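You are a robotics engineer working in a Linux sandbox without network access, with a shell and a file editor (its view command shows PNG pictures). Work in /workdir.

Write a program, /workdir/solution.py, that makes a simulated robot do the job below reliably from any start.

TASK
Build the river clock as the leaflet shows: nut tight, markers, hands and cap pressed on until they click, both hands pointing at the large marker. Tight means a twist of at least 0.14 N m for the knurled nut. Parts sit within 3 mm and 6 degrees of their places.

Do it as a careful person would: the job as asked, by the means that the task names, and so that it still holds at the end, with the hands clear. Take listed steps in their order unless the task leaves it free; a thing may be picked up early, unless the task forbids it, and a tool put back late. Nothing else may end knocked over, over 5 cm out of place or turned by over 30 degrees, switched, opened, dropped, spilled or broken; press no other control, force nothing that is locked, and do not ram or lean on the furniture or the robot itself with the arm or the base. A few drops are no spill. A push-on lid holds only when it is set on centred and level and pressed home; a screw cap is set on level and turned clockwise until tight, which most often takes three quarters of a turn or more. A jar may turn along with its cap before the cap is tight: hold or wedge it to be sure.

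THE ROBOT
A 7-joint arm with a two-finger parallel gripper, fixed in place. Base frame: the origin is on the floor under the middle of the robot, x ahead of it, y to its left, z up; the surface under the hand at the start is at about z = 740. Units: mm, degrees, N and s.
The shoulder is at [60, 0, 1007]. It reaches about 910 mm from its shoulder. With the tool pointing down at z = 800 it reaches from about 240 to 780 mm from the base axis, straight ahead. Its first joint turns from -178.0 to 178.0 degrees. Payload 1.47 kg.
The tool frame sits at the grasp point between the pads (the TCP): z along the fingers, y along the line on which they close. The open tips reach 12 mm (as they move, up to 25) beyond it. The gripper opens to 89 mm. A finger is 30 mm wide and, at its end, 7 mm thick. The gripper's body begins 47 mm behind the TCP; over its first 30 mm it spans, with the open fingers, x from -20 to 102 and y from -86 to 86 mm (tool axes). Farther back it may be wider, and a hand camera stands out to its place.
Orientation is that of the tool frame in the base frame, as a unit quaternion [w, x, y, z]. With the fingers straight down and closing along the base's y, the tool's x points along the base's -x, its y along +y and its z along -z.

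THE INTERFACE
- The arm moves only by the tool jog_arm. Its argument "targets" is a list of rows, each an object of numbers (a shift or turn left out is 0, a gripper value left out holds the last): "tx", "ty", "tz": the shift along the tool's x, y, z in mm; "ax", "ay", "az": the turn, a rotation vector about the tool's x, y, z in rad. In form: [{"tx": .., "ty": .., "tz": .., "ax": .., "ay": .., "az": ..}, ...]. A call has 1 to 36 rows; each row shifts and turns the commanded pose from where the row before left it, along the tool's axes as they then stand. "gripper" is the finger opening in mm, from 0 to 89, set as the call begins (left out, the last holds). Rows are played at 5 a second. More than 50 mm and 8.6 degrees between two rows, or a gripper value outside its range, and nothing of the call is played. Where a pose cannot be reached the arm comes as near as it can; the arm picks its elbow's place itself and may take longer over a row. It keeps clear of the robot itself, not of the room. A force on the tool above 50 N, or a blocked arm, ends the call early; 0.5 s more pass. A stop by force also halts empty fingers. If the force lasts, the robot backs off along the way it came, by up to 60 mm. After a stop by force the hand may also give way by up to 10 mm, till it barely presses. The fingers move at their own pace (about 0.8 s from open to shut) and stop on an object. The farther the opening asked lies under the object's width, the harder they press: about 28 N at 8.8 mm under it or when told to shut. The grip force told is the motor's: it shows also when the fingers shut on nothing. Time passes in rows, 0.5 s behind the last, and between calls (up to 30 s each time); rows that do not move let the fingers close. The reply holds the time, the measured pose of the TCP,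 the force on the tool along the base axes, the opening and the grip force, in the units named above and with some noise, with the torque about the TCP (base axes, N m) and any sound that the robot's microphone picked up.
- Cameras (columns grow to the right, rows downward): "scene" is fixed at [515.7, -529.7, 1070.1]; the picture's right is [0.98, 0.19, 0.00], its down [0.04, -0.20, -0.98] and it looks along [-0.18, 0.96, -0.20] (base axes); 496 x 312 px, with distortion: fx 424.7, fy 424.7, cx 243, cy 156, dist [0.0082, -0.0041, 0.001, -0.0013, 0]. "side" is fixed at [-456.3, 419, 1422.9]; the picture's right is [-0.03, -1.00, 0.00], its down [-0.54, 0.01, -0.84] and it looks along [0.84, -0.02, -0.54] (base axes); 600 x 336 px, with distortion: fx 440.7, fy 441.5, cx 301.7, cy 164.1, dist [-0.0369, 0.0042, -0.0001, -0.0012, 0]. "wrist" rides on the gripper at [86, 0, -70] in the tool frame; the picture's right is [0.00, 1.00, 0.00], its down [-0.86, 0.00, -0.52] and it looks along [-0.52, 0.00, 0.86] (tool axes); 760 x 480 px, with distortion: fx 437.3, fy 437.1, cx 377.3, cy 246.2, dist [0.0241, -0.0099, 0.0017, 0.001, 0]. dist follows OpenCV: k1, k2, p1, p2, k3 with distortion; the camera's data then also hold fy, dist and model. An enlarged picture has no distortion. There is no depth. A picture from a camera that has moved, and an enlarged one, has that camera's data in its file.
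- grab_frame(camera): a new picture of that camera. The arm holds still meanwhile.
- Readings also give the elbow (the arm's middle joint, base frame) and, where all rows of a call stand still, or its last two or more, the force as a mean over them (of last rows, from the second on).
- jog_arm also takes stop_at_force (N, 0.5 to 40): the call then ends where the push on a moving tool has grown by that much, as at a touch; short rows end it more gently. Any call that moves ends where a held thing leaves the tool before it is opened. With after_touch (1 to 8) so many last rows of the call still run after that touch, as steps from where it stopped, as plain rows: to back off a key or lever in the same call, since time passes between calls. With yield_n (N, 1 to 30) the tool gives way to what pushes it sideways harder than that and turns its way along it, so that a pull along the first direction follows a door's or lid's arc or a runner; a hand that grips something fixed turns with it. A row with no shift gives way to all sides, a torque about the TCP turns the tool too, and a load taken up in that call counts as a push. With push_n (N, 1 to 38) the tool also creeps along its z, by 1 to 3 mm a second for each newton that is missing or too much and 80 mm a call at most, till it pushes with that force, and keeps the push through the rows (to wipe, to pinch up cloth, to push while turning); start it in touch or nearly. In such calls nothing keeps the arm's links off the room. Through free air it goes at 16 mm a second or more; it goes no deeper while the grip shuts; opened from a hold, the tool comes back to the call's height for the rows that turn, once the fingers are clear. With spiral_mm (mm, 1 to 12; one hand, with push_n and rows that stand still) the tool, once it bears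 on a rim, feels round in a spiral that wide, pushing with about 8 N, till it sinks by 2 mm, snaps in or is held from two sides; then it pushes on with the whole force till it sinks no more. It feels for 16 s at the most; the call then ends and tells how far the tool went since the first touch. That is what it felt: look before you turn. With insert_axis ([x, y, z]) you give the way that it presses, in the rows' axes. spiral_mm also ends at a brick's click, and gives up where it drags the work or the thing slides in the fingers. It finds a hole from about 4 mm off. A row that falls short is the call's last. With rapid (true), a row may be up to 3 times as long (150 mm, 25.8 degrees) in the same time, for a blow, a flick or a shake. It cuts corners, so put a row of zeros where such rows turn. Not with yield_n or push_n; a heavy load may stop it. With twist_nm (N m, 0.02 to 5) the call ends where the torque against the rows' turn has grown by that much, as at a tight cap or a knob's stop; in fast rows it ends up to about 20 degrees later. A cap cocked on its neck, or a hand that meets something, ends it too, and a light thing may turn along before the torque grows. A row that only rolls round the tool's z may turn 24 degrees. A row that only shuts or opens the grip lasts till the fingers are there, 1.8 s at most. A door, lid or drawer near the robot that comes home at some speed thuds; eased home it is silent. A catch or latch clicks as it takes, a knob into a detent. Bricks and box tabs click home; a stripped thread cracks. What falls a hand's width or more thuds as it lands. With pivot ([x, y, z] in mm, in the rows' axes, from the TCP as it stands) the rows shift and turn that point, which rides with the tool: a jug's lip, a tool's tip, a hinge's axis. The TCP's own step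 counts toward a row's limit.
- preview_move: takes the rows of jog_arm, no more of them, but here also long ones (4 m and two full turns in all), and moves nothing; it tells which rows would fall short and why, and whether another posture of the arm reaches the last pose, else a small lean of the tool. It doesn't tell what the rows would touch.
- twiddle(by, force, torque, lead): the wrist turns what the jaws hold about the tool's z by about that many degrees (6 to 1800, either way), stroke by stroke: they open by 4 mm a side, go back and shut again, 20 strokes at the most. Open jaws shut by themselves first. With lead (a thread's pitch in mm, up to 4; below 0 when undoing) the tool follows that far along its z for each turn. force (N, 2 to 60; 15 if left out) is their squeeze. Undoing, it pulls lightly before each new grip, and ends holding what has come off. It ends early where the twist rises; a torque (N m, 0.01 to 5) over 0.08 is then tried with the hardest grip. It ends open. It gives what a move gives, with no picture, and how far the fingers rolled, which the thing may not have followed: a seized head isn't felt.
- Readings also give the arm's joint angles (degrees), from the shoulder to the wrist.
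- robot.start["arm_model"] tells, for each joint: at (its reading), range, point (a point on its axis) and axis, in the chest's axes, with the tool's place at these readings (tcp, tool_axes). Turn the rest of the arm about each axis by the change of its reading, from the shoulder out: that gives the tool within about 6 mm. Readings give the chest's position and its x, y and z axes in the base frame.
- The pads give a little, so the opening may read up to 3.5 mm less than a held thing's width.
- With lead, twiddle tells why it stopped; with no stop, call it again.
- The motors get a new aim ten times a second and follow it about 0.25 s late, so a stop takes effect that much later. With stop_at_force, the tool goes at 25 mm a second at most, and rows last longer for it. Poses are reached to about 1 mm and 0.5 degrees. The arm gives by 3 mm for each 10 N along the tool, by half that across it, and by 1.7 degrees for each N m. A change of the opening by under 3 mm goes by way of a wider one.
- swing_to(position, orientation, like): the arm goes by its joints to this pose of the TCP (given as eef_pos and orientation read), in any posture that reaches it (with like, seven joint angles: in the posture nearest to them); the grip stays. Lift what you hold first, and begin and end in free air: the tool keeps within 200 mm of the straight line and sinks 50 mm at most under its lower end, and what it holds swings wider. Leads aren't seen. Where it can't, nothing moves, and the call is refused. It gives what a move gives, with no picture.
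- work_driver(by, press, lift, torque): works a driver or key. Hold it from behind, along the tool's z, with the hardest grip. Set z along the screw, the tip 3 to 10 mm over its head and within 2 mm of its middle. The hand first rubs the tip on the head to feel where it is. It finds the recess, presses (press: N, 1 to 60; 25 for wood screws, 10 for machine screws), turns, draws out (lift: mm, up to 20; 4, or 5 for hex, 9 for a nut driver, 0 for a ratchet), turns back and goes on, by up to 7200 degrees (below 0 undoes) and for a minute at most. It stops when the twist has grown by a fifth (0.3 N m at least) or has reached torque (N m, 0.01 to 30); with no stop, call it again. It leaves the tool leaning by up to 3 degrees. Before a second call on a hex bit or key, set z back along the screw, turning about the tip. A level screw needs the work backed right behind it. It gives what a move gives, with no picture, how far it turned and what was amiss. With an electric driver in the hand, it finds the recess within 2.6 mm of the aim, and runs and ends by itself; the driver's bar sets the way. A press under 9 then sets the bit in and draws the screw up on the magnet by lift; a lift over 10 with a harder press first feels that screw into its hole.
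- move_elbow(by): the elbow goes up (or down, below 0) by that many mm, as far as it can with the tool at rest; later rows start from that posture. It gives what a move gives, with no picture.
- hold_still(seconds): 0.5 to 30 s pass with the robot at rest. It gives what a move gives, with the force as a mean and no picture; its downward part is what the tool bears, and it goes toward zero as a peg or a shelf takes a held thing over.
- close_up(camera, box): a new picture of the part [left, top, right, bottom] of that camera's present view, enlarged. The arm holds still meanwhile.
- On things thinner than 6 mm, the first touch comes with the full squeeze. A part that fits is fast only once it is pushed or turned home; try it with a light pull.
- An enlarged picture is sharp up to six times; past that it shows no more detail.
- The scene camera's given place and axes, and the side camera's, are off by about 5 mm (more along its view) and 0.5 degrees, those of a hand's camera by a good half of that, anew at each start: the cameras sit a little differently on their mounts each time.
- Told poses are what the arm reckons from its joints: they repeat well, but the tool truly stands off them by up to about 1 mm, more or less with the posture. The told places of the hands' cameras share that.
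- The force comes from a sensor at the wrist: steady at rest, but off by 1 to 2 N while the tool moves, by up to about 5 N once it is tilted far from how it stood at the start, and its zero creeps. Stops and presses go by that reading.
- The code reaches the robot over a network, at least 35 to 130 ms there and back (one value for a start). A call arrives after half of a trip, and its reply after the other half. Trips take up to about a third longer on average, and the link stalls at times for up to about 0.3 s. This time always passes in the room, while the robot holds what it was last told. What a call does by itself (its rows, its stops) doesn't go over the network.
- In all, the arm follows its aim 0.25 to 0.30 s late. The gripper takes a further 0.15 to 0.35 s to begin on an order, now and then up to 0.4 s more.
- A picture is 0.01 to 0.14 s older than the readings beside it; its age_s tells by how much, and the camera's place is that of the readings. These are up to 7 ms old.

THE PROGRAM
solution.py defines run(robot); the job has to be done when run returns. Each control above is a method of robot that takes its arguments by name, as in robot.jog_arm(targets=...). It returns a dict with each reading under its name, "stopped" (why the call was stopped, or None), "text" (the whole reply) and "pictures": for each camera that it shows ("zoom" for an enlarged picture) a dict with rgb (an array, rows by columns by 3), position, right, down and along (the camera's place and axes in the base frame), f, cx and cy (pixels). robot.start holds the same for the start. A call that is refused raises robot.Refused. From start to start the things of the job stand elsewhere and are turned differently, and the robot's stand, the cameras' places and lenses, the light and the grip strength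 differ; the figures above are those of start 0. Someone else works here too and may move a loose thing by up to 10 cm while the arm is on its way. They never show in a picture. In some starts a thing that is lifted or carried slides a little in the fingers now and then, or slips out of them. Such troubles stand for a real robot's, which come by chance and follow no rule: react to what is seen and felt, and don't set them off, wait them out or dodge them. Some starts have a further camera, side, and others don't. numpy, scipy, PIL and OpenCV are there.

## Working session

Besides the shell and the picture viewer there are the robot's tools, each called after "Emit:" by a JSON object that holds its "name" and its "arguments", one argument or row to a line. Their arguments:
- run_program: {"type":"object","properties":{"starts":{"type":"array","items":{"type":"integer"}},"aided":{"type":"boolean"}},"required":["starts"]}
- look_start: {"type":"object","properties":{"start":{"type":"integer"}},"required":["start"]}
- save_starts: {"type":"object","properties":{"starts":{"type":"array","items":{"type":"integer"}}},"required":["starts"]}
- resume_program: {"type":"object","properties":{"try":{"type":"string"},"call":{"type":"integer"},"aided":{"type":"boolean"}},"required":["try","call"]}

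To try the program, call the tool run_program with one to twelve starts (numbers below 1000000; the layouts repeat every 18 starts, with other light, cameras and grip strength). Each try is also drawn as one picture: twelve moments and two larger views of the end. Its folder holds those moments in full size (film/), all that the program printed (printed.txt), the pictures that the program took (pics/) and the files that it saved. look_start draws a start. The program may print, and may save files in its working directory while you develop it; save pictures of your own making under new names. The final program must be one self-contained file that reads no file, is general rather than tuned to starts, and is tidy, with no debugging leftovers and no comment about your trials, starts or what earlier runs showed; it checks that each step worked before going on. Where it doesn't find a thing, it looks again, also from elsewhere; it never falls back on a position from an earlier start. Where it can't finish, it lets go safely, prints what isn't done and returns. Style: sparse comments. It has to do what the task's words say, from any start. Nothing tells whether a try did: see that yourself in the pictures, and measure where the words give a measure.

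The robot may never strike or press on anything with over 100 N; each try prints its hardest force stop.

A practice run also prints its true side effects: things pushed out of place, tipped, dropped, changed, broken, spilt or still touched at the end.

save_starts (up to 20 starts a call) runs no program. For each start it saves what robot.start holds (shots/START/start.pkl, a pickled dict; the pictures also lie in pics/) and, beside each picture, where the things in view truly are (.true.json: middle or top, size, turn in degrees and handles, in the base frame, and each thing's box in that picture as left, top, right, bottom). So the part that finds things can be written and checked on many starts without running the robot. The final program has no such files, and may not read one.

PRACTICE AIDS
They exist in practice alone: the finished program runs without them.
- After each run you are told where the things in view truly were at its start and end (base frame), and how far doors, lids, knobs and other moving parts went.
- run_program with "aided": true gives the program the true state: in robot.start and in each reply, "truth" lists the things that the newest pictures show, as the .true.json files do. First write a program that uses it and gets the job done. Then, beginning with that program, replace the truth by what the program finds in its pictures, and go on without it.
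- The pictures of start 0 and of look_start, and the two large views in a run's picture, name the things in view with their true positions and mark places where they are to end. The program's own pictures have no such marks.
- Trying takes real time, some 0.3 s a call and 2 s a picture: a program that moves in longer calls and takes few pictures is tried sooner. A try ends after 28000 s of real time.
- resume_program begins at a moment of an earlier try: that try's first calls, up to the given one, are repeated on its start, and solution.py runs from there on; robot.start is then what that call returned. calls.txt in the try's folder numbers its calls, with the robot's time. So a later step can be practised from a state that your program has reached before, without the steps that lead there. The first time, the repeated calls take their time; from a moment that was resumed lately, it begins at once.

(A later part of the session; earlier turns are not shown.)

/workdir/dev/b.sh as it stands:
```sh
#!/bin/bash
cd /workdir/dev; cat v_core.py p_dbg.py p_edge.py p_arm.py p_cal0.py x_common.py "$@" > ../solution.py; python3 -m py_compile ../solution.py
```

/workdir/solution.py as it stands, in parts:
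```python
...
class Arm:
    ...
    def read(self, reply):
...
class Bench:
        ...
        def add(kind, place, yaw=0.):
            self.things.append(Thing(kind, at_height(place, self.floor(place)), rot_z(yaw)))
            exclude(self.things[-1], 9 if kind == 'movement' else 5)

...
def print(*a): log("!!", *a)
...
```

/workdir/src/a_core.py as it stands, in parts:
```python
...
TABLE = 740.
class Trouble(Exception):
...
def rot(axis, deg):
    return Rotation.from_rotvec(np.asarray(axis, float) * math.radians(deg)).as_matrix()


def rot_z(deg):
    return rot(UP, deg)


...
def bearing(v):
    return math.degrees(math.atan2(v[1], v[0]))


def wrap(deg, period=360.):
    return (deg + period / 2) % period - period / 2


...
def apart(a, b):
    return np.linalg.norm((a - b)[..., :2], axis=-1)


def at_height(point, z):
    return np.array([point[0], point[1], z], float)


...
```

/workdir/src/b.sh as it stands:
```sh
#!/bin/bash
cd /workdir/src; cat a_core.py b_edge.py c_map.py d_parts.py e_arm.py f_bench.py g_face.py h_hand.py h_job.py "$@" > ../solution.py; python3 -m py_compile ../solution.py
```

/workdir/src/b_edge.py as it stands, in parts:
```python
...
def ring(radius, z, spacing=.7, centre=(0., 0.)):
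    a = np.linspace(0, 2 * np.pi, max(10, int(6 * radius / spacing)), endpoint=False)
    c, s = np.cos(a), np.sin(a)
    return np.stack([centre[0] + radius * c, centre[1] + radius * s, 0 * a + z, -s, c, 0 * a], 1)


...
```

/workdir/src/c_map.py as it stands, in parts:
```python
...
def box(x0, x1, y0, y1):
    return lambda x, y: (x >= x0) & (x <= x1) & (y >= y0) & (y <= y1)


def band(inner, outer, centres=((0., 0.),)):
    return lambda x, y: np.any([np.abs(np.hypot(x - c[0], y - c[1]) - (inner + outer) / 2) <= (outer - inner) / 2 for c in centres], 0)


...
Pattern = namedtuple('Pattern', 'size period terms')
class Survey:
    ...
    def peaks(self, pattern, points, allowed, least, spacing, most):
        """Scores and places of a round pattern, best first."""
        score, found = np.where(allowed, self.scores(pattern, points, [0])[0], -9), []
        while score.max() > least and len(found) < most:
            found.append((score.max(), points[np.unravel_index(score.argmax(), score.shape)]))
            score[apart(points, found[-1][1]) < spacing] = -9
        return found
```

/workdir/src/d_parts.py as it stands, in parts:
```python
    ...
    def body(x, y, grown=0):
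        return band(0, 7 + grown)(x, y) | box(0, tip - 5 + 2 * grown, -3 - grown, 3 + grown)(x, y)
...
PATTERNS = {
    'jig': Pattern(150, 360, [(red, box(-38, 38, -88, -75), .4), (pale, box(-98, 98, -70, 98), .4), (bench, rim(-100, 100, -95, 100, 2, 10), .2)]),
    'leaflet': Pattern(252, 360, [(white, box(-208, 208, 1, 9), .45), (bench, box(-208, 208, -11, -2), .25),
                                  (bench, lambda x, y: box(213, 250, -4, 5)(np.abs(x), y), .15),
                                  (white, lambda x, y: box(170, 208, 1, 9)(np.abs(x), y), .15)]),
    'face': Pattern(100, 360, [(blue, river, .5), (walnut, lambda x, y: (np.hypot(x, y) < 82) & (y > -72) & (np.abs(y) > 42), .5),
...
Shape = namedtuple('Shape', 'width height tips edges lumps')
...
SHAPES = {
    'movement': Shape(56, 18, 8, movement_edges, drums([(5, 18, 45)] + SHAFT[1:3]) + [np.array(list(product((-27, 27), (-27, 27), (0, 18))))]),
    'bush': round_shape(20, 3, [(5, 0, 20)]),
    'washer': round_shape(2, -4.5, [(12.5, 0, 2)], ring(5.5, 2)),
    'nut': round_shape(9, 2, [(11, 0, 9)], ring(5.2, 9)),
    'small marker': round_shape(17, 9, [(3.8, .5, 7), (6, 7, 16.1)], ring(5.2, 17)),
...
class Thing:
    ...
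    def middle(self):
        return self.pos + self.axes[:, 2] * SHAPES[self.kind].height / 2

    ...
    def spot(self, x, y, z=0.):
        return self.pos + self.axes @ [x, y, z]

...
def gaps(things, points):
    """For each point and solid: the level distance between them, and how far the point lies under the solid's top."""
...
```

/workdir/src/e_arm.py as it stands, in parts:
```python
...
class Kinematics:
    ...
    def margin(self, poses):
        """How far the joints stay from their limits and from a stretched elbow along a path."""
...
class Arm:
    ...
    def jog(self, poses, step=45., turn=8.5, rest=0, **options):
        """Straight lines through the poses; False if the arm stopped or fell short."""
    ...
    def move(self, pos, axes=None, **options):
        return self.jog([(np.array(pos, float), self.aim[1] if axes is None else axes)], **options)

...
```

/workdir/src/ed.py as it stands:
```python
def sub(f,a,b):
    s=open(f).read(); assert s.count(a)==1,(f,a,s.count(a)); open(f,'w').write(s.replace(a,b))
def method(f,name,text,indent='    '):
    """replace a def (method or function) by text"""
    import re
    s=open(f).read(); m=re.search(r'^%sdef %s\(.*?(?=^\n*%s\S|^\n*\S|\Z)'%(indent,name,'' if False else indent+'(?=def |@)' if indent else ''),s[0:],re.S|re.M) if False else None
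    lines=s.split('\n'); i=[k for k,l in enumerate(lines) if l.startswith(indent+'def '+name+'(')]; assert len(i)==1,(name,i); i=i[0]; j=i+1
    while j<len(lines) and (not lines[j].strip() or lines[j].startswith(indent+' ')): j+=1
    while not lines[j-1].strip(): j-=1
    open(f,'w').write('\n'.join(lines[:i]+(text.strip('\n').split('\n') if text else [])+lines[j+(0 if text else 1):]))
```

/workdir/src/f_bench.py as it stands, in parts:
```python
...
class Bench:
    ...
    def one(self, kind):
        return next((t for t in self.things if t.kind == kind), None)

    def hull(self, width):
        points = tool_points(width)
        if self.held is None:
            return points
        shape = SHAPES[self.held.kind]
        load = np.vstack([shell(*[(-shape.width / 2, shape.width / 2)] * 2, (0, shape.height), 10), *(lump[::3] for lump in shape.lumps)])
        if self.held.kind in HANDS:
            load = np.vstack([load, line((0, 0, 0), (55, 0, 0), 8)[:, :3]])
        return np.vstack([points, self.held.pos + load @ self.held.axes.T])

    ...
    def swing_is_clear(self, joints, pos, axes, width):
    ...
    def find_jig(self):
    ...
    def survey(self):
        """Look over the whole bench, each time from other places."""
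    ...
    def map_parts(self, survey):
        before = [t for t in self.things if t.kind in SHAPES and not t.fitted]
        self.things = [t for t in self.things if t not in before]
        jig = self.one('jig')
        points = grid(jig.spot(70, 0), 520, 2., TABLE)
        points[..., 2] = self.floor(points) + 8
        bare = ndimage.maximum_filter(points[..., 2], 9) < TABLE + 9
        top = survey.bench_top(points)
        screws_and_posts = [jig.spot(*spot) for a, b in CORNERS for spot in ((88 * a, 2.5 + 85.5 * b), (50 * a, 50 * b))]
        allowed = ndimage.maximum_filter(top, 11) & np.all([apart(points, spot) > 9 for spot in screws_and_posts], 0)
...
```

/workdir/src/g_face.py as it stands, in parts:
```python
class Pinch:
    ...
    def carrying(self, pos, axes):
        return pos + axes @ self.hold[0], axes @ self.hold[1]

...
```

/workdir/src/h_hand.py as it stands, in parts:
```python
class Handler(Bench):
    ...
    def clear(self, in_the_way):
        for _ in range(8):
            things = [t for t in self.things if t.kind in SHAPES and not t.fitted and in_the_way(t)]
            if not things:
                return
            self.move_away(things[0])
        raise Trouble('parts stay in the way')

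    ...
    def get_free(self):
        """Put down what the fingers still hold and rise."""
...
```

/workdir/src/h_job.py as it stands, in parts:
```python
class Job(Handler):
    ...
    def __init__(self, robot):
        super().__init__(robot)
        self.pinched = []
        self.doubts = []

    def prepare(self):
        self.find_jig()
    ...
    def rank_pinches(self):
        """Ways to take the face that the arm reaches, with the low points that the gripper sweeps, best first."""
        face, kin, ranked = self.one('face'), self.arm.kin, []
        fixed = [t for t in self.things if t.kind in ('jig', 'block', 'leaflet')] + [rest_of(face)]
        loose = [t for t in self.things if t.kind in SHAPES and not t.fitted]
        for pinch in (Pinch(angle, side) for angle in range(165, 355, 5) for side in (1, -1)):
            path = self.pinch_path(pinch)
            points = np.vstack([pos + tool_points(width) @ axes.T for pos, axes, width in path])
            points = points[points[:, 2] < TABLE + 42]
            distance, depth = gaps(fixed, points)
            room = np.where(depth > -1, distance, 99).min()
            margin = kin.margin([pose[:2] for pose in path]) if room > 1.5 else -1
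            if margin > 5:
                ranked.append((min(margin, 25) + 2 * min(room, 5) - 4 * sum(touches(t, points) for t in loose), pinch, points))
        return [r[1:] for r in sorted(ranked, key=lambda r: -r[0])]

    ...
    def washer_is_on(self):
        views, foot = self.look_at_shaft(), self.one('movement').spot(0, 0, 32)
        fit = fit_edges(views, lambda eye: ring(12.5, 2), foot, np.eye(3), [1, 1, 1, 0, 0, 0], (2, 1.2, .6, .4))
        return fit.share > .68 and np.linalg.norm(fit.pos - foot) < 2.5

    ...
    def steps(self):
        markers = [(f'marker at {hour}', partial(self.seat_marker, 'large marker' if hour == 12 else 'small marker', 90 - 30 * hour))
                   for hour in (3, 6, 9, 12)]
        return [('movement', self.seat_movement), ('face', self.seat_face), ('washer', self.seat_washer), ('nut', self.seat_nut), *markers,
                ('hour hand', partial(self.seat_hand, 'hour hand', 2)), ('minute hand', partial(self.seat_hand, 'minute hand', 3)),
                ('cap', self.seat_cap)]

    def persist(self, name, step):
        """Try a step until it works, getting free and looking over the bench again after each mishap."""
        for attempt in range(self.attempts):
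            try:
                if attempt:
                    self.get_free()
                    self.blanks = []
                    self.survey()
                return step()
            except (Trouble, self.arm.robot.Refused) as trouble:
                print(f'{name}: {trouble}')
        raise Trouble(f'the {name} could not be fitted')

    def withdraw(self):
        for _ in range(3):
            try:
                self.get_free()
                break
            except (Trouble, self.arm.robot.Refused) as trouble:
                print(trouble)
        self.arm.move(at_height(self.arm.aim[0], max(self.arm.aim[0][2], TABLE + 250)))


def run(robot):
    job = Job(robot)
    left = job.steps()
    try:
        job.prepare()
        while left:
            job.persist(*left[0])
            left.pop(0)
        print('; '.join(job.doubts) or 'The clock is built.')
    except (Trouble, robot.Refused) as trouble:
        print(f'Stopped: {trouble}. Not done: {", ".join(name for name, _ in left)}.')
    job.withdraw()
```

```bash
cd /workdir; d=$(ls -d runs/* | tail -1); grep -n "^\*\|^!!" $d/log.txt | tail -42 | cut -c1-190
```

```text
274:* face True 307.38,422.10,770.08 -44.64 [8] TRUE-est -0.3,-1.0,-0.1 yaw -45.0 tilt 0
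277:* locate True large marker 401.6,334.9,740.3 0.0 axis 0.0,0.0,1.0 TRUE-est -0.6,-0.9,-0.3 yaw -143.0 tilt 0
281:* hold large marker -0.6,-0.0,34.8 slide,turn -0.3,0.0 TRUE-est -0.7,0.2,-0.3 yaw -143.0 tilt 1
283:* took large marker 401.6,334.9,775.0 yaw 44 lean 0 w 16/29
285:* hold large marker -0.6,-0.0,34.8 slide,turn -0.1,0.0 TRUE-est -0.1,-0.7,-0.6 yaw -142.0 tilt 1
290:* lowered -0.7 snap
296:* seated True large marker -0.5,0.0,-0.2 yaw-90 -89.4 face -44.6 0.66 TRUE-est -0.9,-1.2,-0.8 yaw -142.0 tilt 0
298:* face True 307.61,421.52,770.11 -43.75 [8] TRUE-est -0.4,-0.5,-0.1 yaw -44.0 tilt 0
301:* shaft 307.52,421.00,751.64 0.75 TRUE-est 0.5,-1.0,0.4 yaw 45.0 tilt 0
304:* locate True hour hand 645.2,353.8,741.0 118.6 axis 0.0,0.0,1.0 TRUE-est -1.0,-0.9,-1.0 yaw 29.0 tilt 0
308:* hold hour hand -0.9,-0.0,29.1 slide,turn 0.9,0.9 TRUE-est -0.8,-0.1,-1.0 yaw 29.0 tilt 1
310:* took hour hand 645.2,353.8,769.6 yaw 51 lean 0 w 16/29
312:!! hour hand: the arm stopped on its way: stopped in row 16: the held thing left the tool; the commanded pose is now the measured one
336:* face True 307.59,421.44,769.97 -43.74 [8] TRUE-est -0.4,-0.4,0.0 yaw -44.0 tilt 0
339:* shaft 307.29,420.96,751.64 0.74 TRUE-est 0.7,-1.0,0.4 yaw 45.0 tilt 0
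342:* locate True hour hand 607.7,327.9,740.5 66.2 axis 0.0,0.0,1.0 TRUE-est 0.2,-0.6,-0.5 yaw -24.0 tilt 0
346:* hold hour hand 0.7,-0.0,28.9 slide,turn -1.3,0.9 TRUE-est -0.5,0.1,-0.5 yaw -24.0 tilt 1
348:* took hour hand 607.7,327.9,769.2 yaw 44 lean 0 w 16/29
350:* hold hour hand 0.7,-0.0,28.9 slide,turn 0.7,-0.5 TRUE-est -0.0,-0.7,-0.3 yaw -44.0 tilt 0
353:* lowered 0.4 snap
358:* seated True hour hand -0.1,-0.1,0.4 yaw-90 -44.2 face -43.7 0.83 TRUE-est 0.3,-0.8,-0.3 yaw -44.0 tilt 0
360:* face True 307.21,421.48,770.03 -43.78 [8] TRUE-est -0.0,-1.4,-0.0 yaw -44.0 tilt 0
363:* shaft 307.20,420.85,751.64 0.75 TRUE-est -0.2,-0.8,0.4 yaw 45.0 tilt 0
366:* locate True minute hand 571.4,302.1,739.8 20.3 axis 0.0,0.0,1.0 TRUE-est -0.1,-0.6,0.2 yaw -70.0 tilt 0
370:* hold minute hand 0.7,0.0,28.7 slide,turn -0.8,0.0 TRUE-est 0.1,0.1,0.2 yaw -70.0 tilt 1
372:* took minute hand 571.4,302.1,768.5 yaw 43 lean 0 w 14/27
374:* hold minute hand 0.7,0.0,28.7 slide,turn -0.7,-0.0 TRUE-est -0.3,-0.4,0.8 yaw -58.0 tilt 1
377:* lowered -0.3 snap
382:* seated True minute hand 0.0,0.1,-0.1 yaw-90 -57.7 face -43.8 0.87 TRUE-est 0.1,-0.5,-0.3 yaw -58.0 tilt 0
387:* hold minute hand -0.1,-0.0,29.0 slide,turn -0.2,1.4 TRUE-est 0.3,0.1,-0.0 yaw -68.0 tilt 0
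389:* took minute hand 307.2,420.8,835.0 yaw 55 lean 0 w 14/27
391:* hold minute hand -0.1,-0.0,29.0 slide,turn -0.4,1.4 TRUE-est -0.1,0.3,-0.5 yaw -42.0 tilt 0
394:* lowered -0.2 snap
399:* seated True minute hand 0.0,0.7,-0.1 yaw-90 -42.2 face -43.8 0.84 TRUE-est 0.1,-0.2,-0.3 yaw -42.0 tilt 0
402:* shaft 307.35,421.41,751.64 0.82 TRUE-est -0.4,-0.4,0.4 yaw 44.0 tilt 0
405:* locate True cap 488.5,261.0,740.3 0.0 axis 0.0,0.0,1.0 TRUE-est -0.5,-0.0,-0.3 yaw -142.0 tilt 0
409:* hold cap -0.4,0.0,27.5 slide,turn -0.7,0.0 TRUE-est -0.5,-0.1,-0.3 yaw -141.0 tilt 0
411:* took cap 488.5,261.0,767.4 yaw 31 lean 0 w 12/25
413:* hold cap -0.4,0.0,27.5 slide,turn -0.6,0.0 TRUE-est -0.5,-0.4,-0.2 yaw -128.0 tilt 0
417:* lowered 1.2 
427:* seated True cap -0.7,0.0,0.7 yaw-90 -76.7 face -43.8 0.96 TRUE-est -0.4,-0.4,-0.3 yaw -128.0 tilt 0
428:!! The clock is built.
```

```bash
cd /workdir/src
./b.sh; python3 -m pyflakes ../solution.py 2>&1 | head; python3 - <<'EOF'
import ast,re,collections
src=open('/workdir/solution.py').read(); t=ast.parse(src)
names=collections.Counter(re.findall(r'[A-Za-z_][A-Za-z_0-9]*',src))
for n in ast.walk(t):
    if isinstance(n,(ast.FunctionDef,ast.ClassDef)) and names[n.name]<2: print('unused def',n.name)
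    if isinstance(n,ast.FunctionDef):
        st=collections.Counter(); ld=set()
        for m in ast.walk(n):
            if isinstance(m,ast.Name): (ld.add(m.id) if isinstance(m.ctx,ast.Load) else st.update([m.id]))
            if isinstance(m,ast.arg): st.update([m.arg])
        u=[k for k in st if k not in ld and k not in('_','self')]
        if u: print(n.name,u)
for n in t.body:
    if isinstance(n,ast.Assign):
        for x in n.targets:
            if isinstance(x,ast.Name) and names[x.id]<2: print('unused',x.id)
print(len(src.split('\n')), max(map(len,src.split('\n'))), sum(len(l)>140 for l in src.split('\n')))
for a in sorted(set(re.findall(r'self\.(\w+)\s*(?:,|=[^=])',src))):
    if len(re.findall(r'\.'+a+r'\b',src))<2: print('attr',a)
EOF
```

```text
python3.13: No module named pyflakes
washer_is_on ['eye']
2001 152 17
attr seat_marker
```

```bash
cd /workdir/src; cat > /tmp/e3.py <<'EOF'
import sys; sys.path.insert(0,'/workdir/src')
from ed import *
sub('h_job.py',"lambda eye: ring(12.5, 2)","lambda _: ring(12.5, 2)")
sub('h_job.py',"""        self.doubts = []
""","""        self.doubts = []
        self.mishaps = (Trouble, robot.Refused, ValueError, cv2.error)
""")
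sub('h_job.py',"""            except (Trouble, self.arm.robot.Refused) as trouble:
                print(f'{name}: {trouble}')""","""            except self.mishaps as trouble:
                print(f'{name}: {trouble}')""")
method('h_job.py','withdraw','''
    def withdraw(self):
        for _ in range(3):
            try:
                self.get_free()
                self.arm.move(at_height(self.arm.aim[0], max(self.arm.aim[0][2], TABLE + 250)))
                return
            except self.mishaps as trouble:
                print(trouble)
''')
sub('h_job.py',"""    except (Trouble, robot.Refused) as trouble:
        print(f'Stopped""","""    except Exception as trouble:
        print(f'Stopped""")
sub('h_job.py',"""        job.prepare()
""","""        job.find_jig()
        job.persist('jig', job.prepare)
""") if False else None
EOF
python3 /tmp/e3.py; ./b.sh z_dbg.py; sed -n 8,28p h_job.py; awk 'length>140 {print FILENAME": "FNR": "length}' [a-h]_*.py
```

```text
        super().__init__(robot)
        self.pinched = []
        self.doubts = []
        self.mishaps = (Trouble, robot.Refused, ValueError, cv2.error)

    def prepare(self):
        self.find_jig()
        for _ in range(3):
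            if not all(self.one(kind) for kind in ('face', 'leaflet', 'block')):
                self.survey()
        if not self.one('face'):
            raise Trouble('the face is not in sight')
        jig = self.one('jig')
        for turn in (0, -40, 40):
            views = self.close_ups(jig.spot(0, 0, 6), jig.yaw + 90 + turn, 0, 185, 62, 89)
            jig.pos, jig.axes, share = fit_edges(views, jig_edges, jig.pos, jig.axes, [3, 3, .5, 0, 0, 2], (3.5, 2, 1.2, .6, .4))
            if share > .4:
                jig.fitted = True
                return
        raise Trouble('the nest cannot be made out')

d_parts.py: 15: 142
d_parts.py: 21: 147
d_parts.py: 28: 143
d_parts.py: 33: 141
d_parts.py: 76: 143
d_parts.py: 255: 143
d_parts.py: 318: 145
e_arm.py: 158: 152
e_arm.py: 164: 146
f_bench.py: 71: 141
f_bench.py: 106: 143
f_bench.py: 210: 150
g_face.py: 88: 152
h_hand.py: 199: 150
h_hand.py: 219: 142
h_hand.py: 286: 143
h_job.py: 57: 149
```

```bash
cd /workdir/src; for p in d_parts.py:15 d_parts.py:21 d_parts.py:28 d_parts.py:33 d_parts.py:76 d_parts.py:255 d_parts.py:318 e_arm.py:158 e_arm.py:164 f_bench.py:71 f_bench.py:106 f_bench.py:210 g_face.py:88 h_hand.py:199 h_hand.py:219 h_hand.py:286 h_job.py:57; do echo -n "$p "; sed -n ${p#*:}p ${p%:*}; done
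```

```text
d_parts.py:15     return Pattern(tip + 14, 360, [(pale, band(3.5, 7), .45), (pale, box(8, tip - 12, -3, 3), .3), (pale, box(tip - 16, tip - 6, -2, 2), .25),
d_parts.py:21     'jig': Pattern(150, 360, [(red, box(-38, 38, -88, -75), .4), (pale, box(-98, 98, -70, 98), .4), (bench, rim(-100, 100, -95, 100, 2, 10), .2)]),
d_parts.py:28     'twelve': Pattern(86, 360, [(light, band(4.4, 5.5, [(0, 62)]), -1), (light, band(7, 9, [(0, 62)]), 1), (walnut, box(-18, 18, 76, 82), 1)]),
d_parts.py:33     'washer': Pattern(20, 1, [(grey, band(7.5, 11.5), 1), (grey, band(0, 3.5), -.4), (grey, band(15, 20), -.5), (wooden, band(15, 20), .2)]),
d_parts.py:76     'movement': Shape(56, 18, 8, movement_edges, drums([(5, 18, 45)] + SHAFT[1:3]) + [np.array(list(product((-27, 27), (-27, 27), (0, 18))))]),
d_parts.py:255         responses.append(sum(cv2.filter2D(f, -1, k.copy(), borderType=cv2.BORDER_CONSTANT) for f, k in zip(field, (kernel.real, kernel.imag))))
d_parts.py:318         merit = share + brass * score / max(m[0] for m in matches) + at_rest * (.07 + .05 * thing.standing + .3 * (thing.pos[2] < floors[0] - 4))
e_arm.py:158         poses = [(pos - axes[:, 2] * lead * angle * s / 360, axes @ rot_z(-angle * s)) for s in np.linspace(0, 1, 1 + math.ceil(abs(angle) / 23.5))[1:]]
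e_arm.py:164         self.aim = pos + .7 * (self.pos - pos), Rotation.from_rotvec(.4 * Rotation.from_matrix(self.axes @ axes.T).as_rotvec()).as_matrix() @ axes
f_bench.py:71         poses = [(start + (pos - start) * s, upright(yaw + spin * s, lean + (lean_end - lean) * s)) for s in np.linspace(0, 1, 3 * rows + 1)]
f_bench.py:106             if joints is not None and self.swing_is_clear(joints, after, axes, arm.width) and arm.kin.margin([(after, axes), (pos, axes)]) > 5:
f_bench.py:210         for _, place in [] if self.one('movement') else survey.peaks(PATTERNS['dark'], points, allowed & ndimage.minimum_filter(top, 15), .55, 20, 1):
g_face.py:88         score += 2 * np.interp(np.where(cut, side * corner, np.angle(centre + 85 * out)), angles, np.minimum(marks - np.minimum(left, right), .2), 0, 0)
h_hand.py:199         cost = apart(spots, self.arm.pos) / 4 + apart(spots, jig.spot(170, -40)) / 4 + np.maximum(np.abs(reach - 470), 110) - 9 * np.minimum(room, 50)
h_hand.py:219                     and all(self.clearance(*pose, self.grasp.width + 10) > 10 for pose in path) and arm.kin.margin(path + [(pos, axes)]) > 8):
h_hand.py:286         near = [t for t in self.things if t.kind in SHAPES and t is not thing and not t.fitted and gaps([t], thing.middle[None])[0].min() < 45]
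h_job.py:57         carry = [pinch.carrying(at_height(face.pos + (movement.pos - face.pos) * s, 840), rot_z(face.yaw + wrap(bearing(axes[:, 0]) - face.yaw) * s))
```

```bash
cd /workdir/src; cat > /tmp/e4.py <<'EOF'
import sys; sys.path.insert(0,'/workdir/src')
from ed import *
sub('d_parts.py',"""    return Pattern(tip + 14, 360, [(pale, band(3.5, 7), .45), (pale, box(8, tip - 12, -3, 3), .3), (pale, box(tip - 16, tip - 6, -2, 2), .25),
                                   (pale, lambda x, y: body(x, y, 8) & ~body(x, y, 4), -1.2),
""","""    return Pattern(tip + 14, 360, [(pale, band(3.5, 7), .45), (pale, box(8, tip - 12, -3, 3), .3),
                                   (pale, box(tip - 16, tip - 6, -2, 2), .25), (pale, lambda x, y: body(x, y, 8) & ~body(x, y, 4), -1.2),
""")
sub('d_parts.py',"(pale, box(-98, 98, -70, 98), .4), (bench,","(pale, box(-98, 98, -70, 98), .4),\n                              (bench,")
sub('d_parts.py',"(light, band(7, 9, [(0, 62)]), 1), (walnut,","(light, band(7, 9, [(0, 62)]), 1),\n                                (walnut,")
sub('d_parts.py',"(grey, band(15, 20), -.5), (wooden,","(grey, band(15, 20), -.5),\n                              (wooden,")
sub('d_parts.py',"Shape(56, 18, 8, movement_edges, drums","Shape(56, 18, 8, movement_edges,\n                      drums")
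sub('d_parts.py',"""        responses.append(sum(cv2.filter2D(f, -1, k.copy(), borderType=cv2.BORDER_CONSTANT) for f, k in zip(field, (kernel.real, kernel.imag))))""",
"""        responses.append(sum(cv2.filter2D(part, -1, weights.copy(), borderType=cv2.BORDER_CONSTANT)
                             for part, weights in zip(field, (kernel.real, kernel.imag))))""")
sub('d_parts.py',"""        merit = share + brass * score / max(m[0] for m in matches) + at_rest * (.07 + .05 * thing.standing + .3 * (thing.pos[2] < floors[0] - 4))""",
"""        sunk = thing.pos[2] < floors[0] - 4
        merit = share + brass * score / max(m[0] for m in matches) + at_rest * (.07 + .05 * thing.standing + .3 * sunk)""")
sub('e_arm.py',"""        poses = [(pos - axes[:, 2] * lead * angle * s / 360, axes @ rot_z(-angle * s)) for s in np.linspace(0, 1, 1 + math.ceil(abs(angle) / 23.5))[1:]]
        return self.jog(poses, turn=turn, **options)""",
"""        angles = np.linspace(0, angle, 1 + math.ceil(abs(angle) / 23.5))[1:]
        return self.jog([(pos - axes[:, 2] * lead * a / 360, axes @ rot_z(-a)) for a in angles], turn=turn, **options)""")
sub('e_arm.py',"""        self.aim = pos + .7 * (self.pos - pos), Rotation.from_rotvec(.4 * Rotation.from_matrix(self.axes @ axes.T).as_rotvec()).as_matrix() @ axes""",
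"""        drift = Rotation.from_matrix(self.axes @ axes.T).as_rotvec(degrees=True)
        self.aim = pos + .7 * (self.pos - pos), rot(drift, .4) @ axes""")
sub('f_bench.py',"lean + (lean_end - lean) * s)) for s in np.linspace(0, 1, 3 * rows + 1)]","lean + (lean_end - lean) * s))\n                 for s in np.linspace(0, 1, 3 * rows + 1)]")
sub('f_bench.py',"""            if joints is not None and self.swing_is_clear(joints, after, axes, arm.width) and arm.kin.margin([(after, axes), (pos, axes)]) > 5:""",
"""            if (joints is not None and self.swing_is_clear(joints, after, axes, arm.width)
                    and arm.kin.margin([(after, axes), (pos, axes)]) > 5):""")
sub('f_bench.py',"""        for _, place in [] if self.one('movement') else survey.peaks(PATTERNS['dark'], points, allowed & ndimage.minimum_filter(top, 15), .55, 20, 1):""",
"""        inland = allowed & ndimage.minimum_filter(top, 15)
        for _, place in [] if self.one('movement') else survey.peaks(PATTERNS['dark'], points, inland, .55, 20, 1):""")
sub('g_face.py',"""        score += 2 * np.interp(np.where(cut, side * corner, np.angle(centre + 85 * out)), angles, np.minimum(marks - np.minimum(left, right), .2), 0, 0)""",
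"""        end = np.where(cut, side * corner, np.angle(centre + 85 * out))
        score += 2 * np.interp(end, angles, np.minimum(marks - np.minimum(left, right), .2), 0, 0)""")
sub('h_hand.py',"""        cost = apart(spots, self.arm.pos) / 4 + apart(spots, jig.spot(170, -40)) / 4 + np.maximum(np.abs(reach - 470), 110) - 9 * np.minimum(room, 50)""",
"""        detour = apart(spots, self.arm.pos) + apart(spots, jig.spot(170, -40))
        cost = detour / 4 + np.maximum(np.abs(reach - 470), 110) - 9 * np.minimum(room, 50)""")
sub('h_hand.py',"for pose in path) and arm.kin.margin(path + [(pos, axes)]) > 8):","for pose in path)\n                    and arm.kin.margin(path + [(pos, axes)]) > 8):")
sub('h_hand.py',"""        near = [t for t in self.things if t.kind in SHAPES and t is not thing and not t.fitted and gaps([t], thing.middle[None])[0].min() < 45]""",
"""        near = [t for t in self.loose() if t is not thing and gaps([t], thing.middle[None])[0].min() < 45]""")
sub('h_hand.py',"[t for t in self.things if t.kind in SHAPES and not t.fitted and in_the_way(t)]","[t for t in self.loose() if in_the_way(t)]")
sub('f_bench.py',"before = [t for t in self.things if t.kind in SHAPES and not t.fitted]","before = self.loose()")
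sub('f_bench.py',"""    def hull(self, width):""","""    def loose(self):
        return [t for t in self.things if t.kind in SHAPES and not t.fitted]

    def hull(self, width):""")
sub('h_job.py',"""        loose = [t for t in self.things if t.kind in SHAPES and not t.fitted]
""","")
sub('h_job.py',"for t in loose), pinch, points))","for t in self.loose()), pinch, points))")
sub('h_job.py',"""        carry = [pinch.carrying(at_height(face.pos + (movement.pos - face.pos) * s, 840), rot_z(face.yaw + wrap(bearing(axes[:, 0]) - face.yaw) * s))
                 for s in (.33, .66)]""","""        shift, turn = movement.pos - face.pos, wrap(bearing(axes[:, 0]) - face.yaw)
        carry = [pinch.carrying(at_height(face.pos + shift * s, TABLE + 100), rot_z(face.yaw + turn * s)) for s in (.33, .66)]""")
sub('h_job.py',"""    def prepare(self):
        self.find_jig()
""","""    def prepare(self):
""")
sub('h_job.py',"""        return [('movement', self.seat_movement), ('face', self.seat_face), ('washer', self.seat_washer), ('nut', self.seat_nut), *markers,
                ('hour hand', partial(self.seat_hand, 'hour hand', 2)), ('minute hand', partial(self.seat_hand, 'minute hand', 3)),
                ('cap', self.seat_cap)]""","""        return [('survey', self.prepare), ('movement', self.seat_movement), ('face', self.seat_face), ('washer', self.seat_washer),
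                ('nut', self.seat_nut), *markers, ('hour hand', partial(self.seat_hand, 'hour hand', 2)),
                ('minute hand', partial(self.seat_hand, 'minute hand', 3)), ('cap', self.seat_cap)]""")
sub('h_job.py',"raise Trouble(f'the {name} could not be fitted')","raise Trouble(f'{self.attempts} attempts at the {name} failed')")
sub('h_job.py',"        job.prepare()\n","        job.find_jig()\n")
EOF
python3 /tmp/e4.py; ./b.sh z_dbg.py;  awk 'length>140 {print FILENAME": "FNR": "length}' [a-h]_*.py; tail -30 h_job.py; python3 -c "
from scipy.spatial.transform import Rotation as R; print(R.from_rotvec([0,0,.1]).as_rotvec(degrees=True))"
```

```text
                    self.get_free()
                    self.blanks = []
                    self.survey()
                return step()
            except self.mishaps as trouble:
                print(f'{name}: {trouble}')
        raise Trouble(f'{self.attempts} attempts at the {name} failed')

    def withdraw(self):
        for _ in range(3):
            try:
                self.get_free()
                self.arm.move(at_height(self.arm.aim[0], max(self.arm.aim[0][2], TABLE + 250)))
                return
            except self.mishaps as trouble:
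                print(trouble)


def run(robot):
    job = Job(robot)
    left = job.steps()
    try:
        job.find_jig()
        while left:
            job.persist(*left[0])
            left.pop(0)
        print('; '.join(job.doubts) or 'The clock is built.')
    except Exception as trouble:
        print(f'Stopped: {trouble}. Not done: {", ".join(name for name, _ in left)}.')
    job.withdraw()
[0.         0.         5.72957795]
```

Emit:
{"name": "run_program", "arguments": {
  "starts": [164,165,167,168,169,172],
  "aided": true
}}

```text
start 164: the program ran to its end; ended at 677 s after 407 calls; force stops 0; side effects: none; picture: runs/048_start164/film.png
truly, at the start (base frame, mm): clock movement middle [682.0, 228.0, 774.0], turned -141.0 degrees; clock face middle [344.0, 473.0, 771.0], turned -45.0 degrees; washer middle [670.0, -24.0, 767.0], turned -133.0 degrees; large hour marker middle [507.0, 58.0, 748.0], turned 108.0 degrees; small hour marker middle [566.0, 204.0, 748.0], turned 179.0 degrees; small hour marker middle [685.0, 28.0, 748.0], turned 19.0 degrees; small hour marker middle [757.0, 151.0, 748.0], turned 22.0 degrees; knurled nut middle [609.0, 174.0, 744.0], turned -84.0 degrees; hour hand middle [723.0, 170.0, 744.0], turned -31.0 degrees; minute hand middle [810.0, 90.0, 744.0], turned -7.0 degrees; center cap middle [655.0, 85.0, 745.0], turned -156.0 degrees; drying rest middle [340.0, 469.0, 752.0], turned -57.0 degrees; leaflet middle [669.0, 484.0, 873.0], turned -46.0 degrees
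truly, at the end (base frame, mm): clock movement middle [485.0, 314.0, 786.0], turned -45.0 degrees; clock face middle [489.0, 318.0, 777.0], turned -46.0 degrees; washer middle [484.0, 314.0, 785.0], turned -138.0 degrees; large hour marker middle [530.0, 357.0, 785.0], turned 137.0 degrees; small hour marker middle [528.0, 269.0, 785.0], turned -159.0 degrees; small hour marker middle [440.0, 271.0, 785.0], turned 31.0 degrees; small hour marker middle [442.0, 359.0, 785.0], turned 54.0 degrees; knurled nut middle [485.0, 314.0, 790.0], turned 29.0 degrees; hour hand middle [495.0, 324.0, 802.0], turned -46.0 degrees; minute hand middle [501.0, 329.0, 811.0], turned -47.0 degrees; center cap middle [485.0, 314.0, 820.0], turned -119.0 degrees; leaflet middle [669.0, 484.0, 873.0], turned -46.0 degrees; drying rest middle [340.0, 469.0, 752.0], turned -57.0 degrees; drilled block middle [611.0, 31.0, 753.0], turned -43.0 degrees

start 165: the program ran to its end; ended at 700 s after 398 calls; force stops 0; side effects: none; picture: runs/048_start165/film.png
truly, at the start (base frame, mm): clock movement middle [739.0, 33.0, 774.0], turned -40.0 degrees; clock face middle [340.0, 561.0, 771.0], turned -6.0 degrees; washer middle [651.0, 70.0, 767.0], turned -135.0 degrees; large hour marker middle [483.0, 191.0, 748.0], turned 19.0 degrees; small hour marker middle [459.0, 162.0, 748.0], turned 14.0 degrees; small hour marker middle [552.0, 237.0, 748.0], turned -169.0 degrees; small hour marker middle [481.0, 130.0, 748.0], turned 25.0 degrees; knurled nut middle [609.0, 271.0, 744.0], turned 175.0 degrees; hour hand middle [651.0, 155.0, 744.0], turned 9.0 degrees; minute hand middle [714.0, 231.0, 744.0], turned 5.0 degrees; center cap middle [674.0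, 288.0, 745.0], turned 116.0 degrees; drilled block middle [594.0, 127.0, 753.0], turned -45.0 degrees; drying rest middle [340.0, 555.0, 752.0], turned -18.0 degrees; leaflet middle [657.0, 570.0, 873.0], turned -45.0 degrees
truly, at the end (base frame, mm): clock movement middle [484.0, 386.0, 786.0], turned -46.0 degrees; clock face middle [489.0, 390.0, 777.0], turned -46.0 degrees; washer middle [484.0, 385.0, 785.0], turned -136.0 degrees; large hour marker middle [529.0, 429.0, 785.0], turned 46.0 degrees; small hour marker middle [440.0, 342.0, 785.0], turned 36.0 degrees; small hour marker middle [528.0, 341.0, 785.0], turned -151.0 degrees; small hour marker middle [441.0, 430.0, 785.0], turned 52.0 degrees; knurled nut middle [484.0, 386.0, 790.0], turned -84.0 degrees; hour hand middle [495.0, 396.0, 802.0], turned -46.0 degrees; minute hand middle [500.0, 401.0, 811.0], turned -46.0 degrees; center cap middle [484.0, 386.0, 820.0], turned 136.0 degrees; leaflet middle [657.0, 570.0, 873.0], turned -45.0 degrees; drying rest middle [340.0, 555.0, 752.0], turned -18.0 degrees; drilled block middle [594.0, 127.0, 753.0], turned -45.0 degrees

start 167: the program ran to its end; ended at 606 s after 373 calls; force stops 0; side effects: none; picture: runs/048_start167/film.png
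truly, at the start (base frame, mm): clock movement middle [533.0, 342.0, 774.0], turned -87.0 degrees; clock face middle [169.0, 555.0, 771.0], turned -71.0 degrees; washer middle [545.0, 105.0, 767.0], turned -135.0 degrees; large hour marker middle [412.0, 265.0, 748.0], turned -46.0 degrees; small hour marker middle [339.0, 160.0, 748.0], turned -45.0 degrees; small hour marker middle [491.0, 39.0, 748.0], turned -63.0 degrees; small hour marker middle [379.0, 143.0, 748.0], turned -68.0 degrees; knurled nut middle [359.0, 221.0, 744.0], turned 28.0 degrees; hour hand middle [575.0, 287.0, 744.0], turned -53.0 degrees; minute hand middle [684.0, 237.0, 744.0], turned -14.0 degrees; center cap middle [491.0, 272.0, 745.0], turned -123.0 degrees; leaflet middle [562.0, 540.0, 873.0], turned -45.0 degrees; drilled block middle [488.0, 163.0, 753.0], turned -45.0 degrees; drying rest middle [164.0, 553.0, 752.0], turned -83.0 degrees
truly, at the end (base frame, mm): clock movement middle [378.0, 421.0, 786.0], turned 45.0 degrees; clock face middle [382.0, 425.0, 777.0], turned -47.0 degrees; washer middle [378.0, 421.0, 785.0], turned -136.0 degrees; large hour marker middle [424.0, 463.0, 785.0], turned -168.0 degrees; small hour marker middle [333.0, 379.0, 785.0], turned -32.0 degrees; small hour marker middle [336.0, 467.0, 785.0], turned -26.0 degrees; small hour marker middle [420.0, 376.0, 785.0], turned -59.0 degrees; knurled nut middle [378.0, 421.0, 790.0], turned 138.0 degrees; hour hand middle [389.0, 431.0, 802.0], turned -47.0 degrees; minute hand middle [394.0, 436.0, 811.0], turned -47.0 degrees; center cap middle [378.0, 421.0, 820.0], turned -110.0 degrees; leaflet middle [562.0, 540.0, 873.0], turned -45.0 degrees; drying rest middle [164.0, 553.0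, 752.0], turned -83.0 degrees; drilled block middle [488.0, 163.0, 753.0], turned -45.0 degrees

start 168: the program ran to its end; ended at 686 s after 405 calls; force stops 0; side effects: none; picture: runs/048_start168/film.png
truly, at the start (base frame, mm): clock movement middle [532.0, 261.0, 774.0], turned 167.0 degrees; clock face middle [196.0, 541.0, 771.0], turned -55.0 degrees; washer middle [545.0, 35.0, 767.0], turned -135.0 degrees; large hour marker middle [374.0, 110.0, 748.0], turned 80.0 degrees; small hour marker middle [296.0, 236.0, 748.0], turned 80.0 degrees; small hour marker middle [545.0, 108.0, 748.0], turned 166.0 degrees; small hour marker middle [403.0, 38.0, 748.0], turned 25.0 degrees; knurled nut middle [463.0, 229.0, 744.0], turned -131.0 degrees; hour hand middle [592.0, 186.0, 744.0], turned -36.0 degrees; minute hand middle [628.0, 121.0, 744.0], turned -18.0 degrees; center cap middle [486.0, 173.0, 745.0], turned -70.0 degrees; drilled block middle [488.0, 92.0, 753.0], turned -45.0 degrees
truly, at the end (base frame, mm): clock movement middle [378.0, 351.0, 786.0], turned -135.0 degrees; clock face middle [383.0, 355.0, 777.0], turned -48.0 degrees; washer middle [378.0, 351.0, 785.0], turned -135.0 degrees; large hour marker middle [425.0, 393.0, 785.0], turned 102.0 degrees; small hour marker middle [420.0, 305.0, 785.0], turned 77.0 degrees; small hour marker middle [332.0, 310.0, 785.0], turned -166.0 degrees; small hour marker middle [337.0, 397.0, 785.0], turned 60.0 degrees; knurled nut middle [378.0, 351.0, 790.0], turned -16.0 degrees; hour hand middle [389.0, 361.0, 802.0], turned -48.0 degrees; minute hand middle [394.0, 365.0, 811.0], turned -48.0 degrees; center cap middle [378.0, 351.0, 820.0], turned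 -47.0 degrees; leaflet middle [608.0, 436.0, 873.0], turned -51.0 degrees; drying rest middle [192.0, 538.0, 752.0], turned -67.0 degrees; drilled block middle [488.0, 92.0, 753.0], turned -45.0 degrees

start 169: the program ran to its end; ended at 656 s after 393 calls; force stops 0; side effects: none; picture: runs/048_start169/film.png
truly, at the start (base frame, mm): clock movement middle [707.0, 228.0, 774.0], turned -159.0 degrees; clock face middle [260.0, 363.0, 771.0], turned -25.0 degrees; washer middle [533.0, -4.0, 767.0], turned -150.0 degrees; large hour marker middle [618.0, 170.0, 748.0], turned -28.0 degrees; small hour marker middle [548.0, 134.0, 748.0], turned 63.0 degrees; small hour marker middle [620.0, 90.0, 748.0], turned -125.0 degrees; small hour marker middle [698.0, 134.0, 748.0], turned 123.0 degrees; knurled nut middle [608.0, 253.0, 744.0], turned 7.0 degrees; hour hand middle [774.0, 335.0, 744.0], turned 0.0 degrees; minute hand middle [686.0, 59.0, 744.0], turned -23.0 degrees; center cap middle [634.0, 133.0, 745.0], turned -32.0 degrees; drilled block middle [493.0, 67.0, 753.0], turned -60.0 degrees
truly, at the end (base frame, mm): clock movement middle [484.0, 315.0, 786.0], turned -135.0 degrees; clock face middle [488.0, 320.0, 777.0], turned -44.0 degrees; washer middle [484.0, 316.0, 785.0], turned -135.0 degrees; large hour marker middle [527.0, 360.0, 785.0], turned 1.0 degrees; small hour marker middle [441.0, 271.0, 785.0], turned 94.0 degrees; small hour marker middle [528.0, 272.0, 785.0], turned -88.0 degrees; small hour marker middle [440.0, 359.0, 785.0], turned 156.0 degrees; knurled nut middle [484.0, 315.0, 790.0], turned 149.0 degrees; hour hand middle [494.0, 326.0, 802.0], turned -44.0 degrees; minute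 hand middle [499.0, 331.0, 811.0], turned -44.0 degrees; center cap middle [484.0, 315.0, 820.0], turned 0.0 degrees; leaflet middle [616.0, 544.0, 873.0], turned -46.0 degrees; drying rest middle [258.0, 358.0, 752.0], turned -37.0 degrees; drilled block middle [493.0, 67.0, 753.0], turned -60.0 degrees

start 172: the program ran to its end; ended at 733 s after 435 calls; force stops 0; side effects: none; picture: runs/048_start172/film.png
truly, at the start (base frame, mm): clock movement middle [434.0, 197.0, 774.0], turned 126.0 degrees; clock face middle [348.0, 566.0, 771.0], turned -60.0 degrees; washer middle [653.0, 49.0, 767.0], turned -139.0 degrees; large hour marker middle [645.0, 168.0, 748.0], turned -2.0 degrees; small hour marker middle [460.0, 126.0, 748.0], turned 139.0 degrees; small hour marker middle [732.0, 113.0, 748.0], turned 110.0 degrees; small hour marker middle [557.0, 80.0, 748.0], turned -132.0 degrees; knurled nut middle [608.0, 196.0, 744.0], turned 152.0 degrees; hour hand middle [687.0, 199.0, 744.0], turned -79.0 degrees; minute hand middle [835.0, 172.0, 744.0], turned -26.0 degrees; center cap middle [715.0, 272.0, 745.0], turned 26.0 degrees; drying rest middle [343.0, 563.0, 752.0], turned -72.0 degrees
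truly, at the end (base frame, mm): clock movement middle [520.0, 349.0, 786.0], turned 135.0 degrees; clock face middle [524.0, 353.0, 777.0], turned -46.0 degrees; washer middle [520.0, 350.0, 785.0], turned -136.0 degrees; large hour marker middle [564.0, 393.0, 785.0], turned 26.0 degrees; small hour marker middle [563.0, 305.0, 785.0], turned 166.0 degrees; small hour marker middle [476.0, 394.0, 785.0], turned -39.0 degrees; small hour marker middle [476.0, 306.0, 785.0], turned -97.0 degrees; knurled nut middle [520.0, 349.0, 790.0], turned -90.0 degrees; hour hand middle [530.0, 360.0, 802.0], turned -46.0 degrees; minute hand middle [536.0, 365.0, 811.0], turned -46.0 degrees; center cap middle [520.0, 349.0, 820.0], turned 49.0 degrees; leaflet middle [699.0, 527.0, 873.0], turned -47.0 degrees; drilled block middle [600.0, 110.0, 753.0], turned -49.0 degrees; drying rest middle [344.0, 563.0, 752.0], turned -72.0 degrees
```

```bash
cd /workdir; for d in runs/048_*; do echo $d; grep -n "^!!\|twist\|locate False\|seated False" $d/log.txt | grep -v " #" | cut -c1-190; done; ls runs/048_start164
```

```text
runs/048_start164
196:* twist 0.220
404:!! The clock is built.
runs/048_start165
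197:* twist 0.220
336:!! minute hand: the minute hand slid in the fingers
411:!! The clock is built.
runs/048_start167
198:* twist 0.220
373:!! The clock is built.
runs/048_start168
93:!! face: the face does not lie on the movement
236:* twist 0.210
418:!! The clock is built.
runs/048_start169
195:* twist 0.210
392:!! The clock is built.
runs/048_start172
199:* twist 0.210
218:* locate False stud 733.0,114.7,740.0 0.0 axis 0.0,0.0,1.0 
447:!! The clock is built.
calls.txt
film
film.png
keep.pkl
log.txt
pics
printed.txt
solution.py
```

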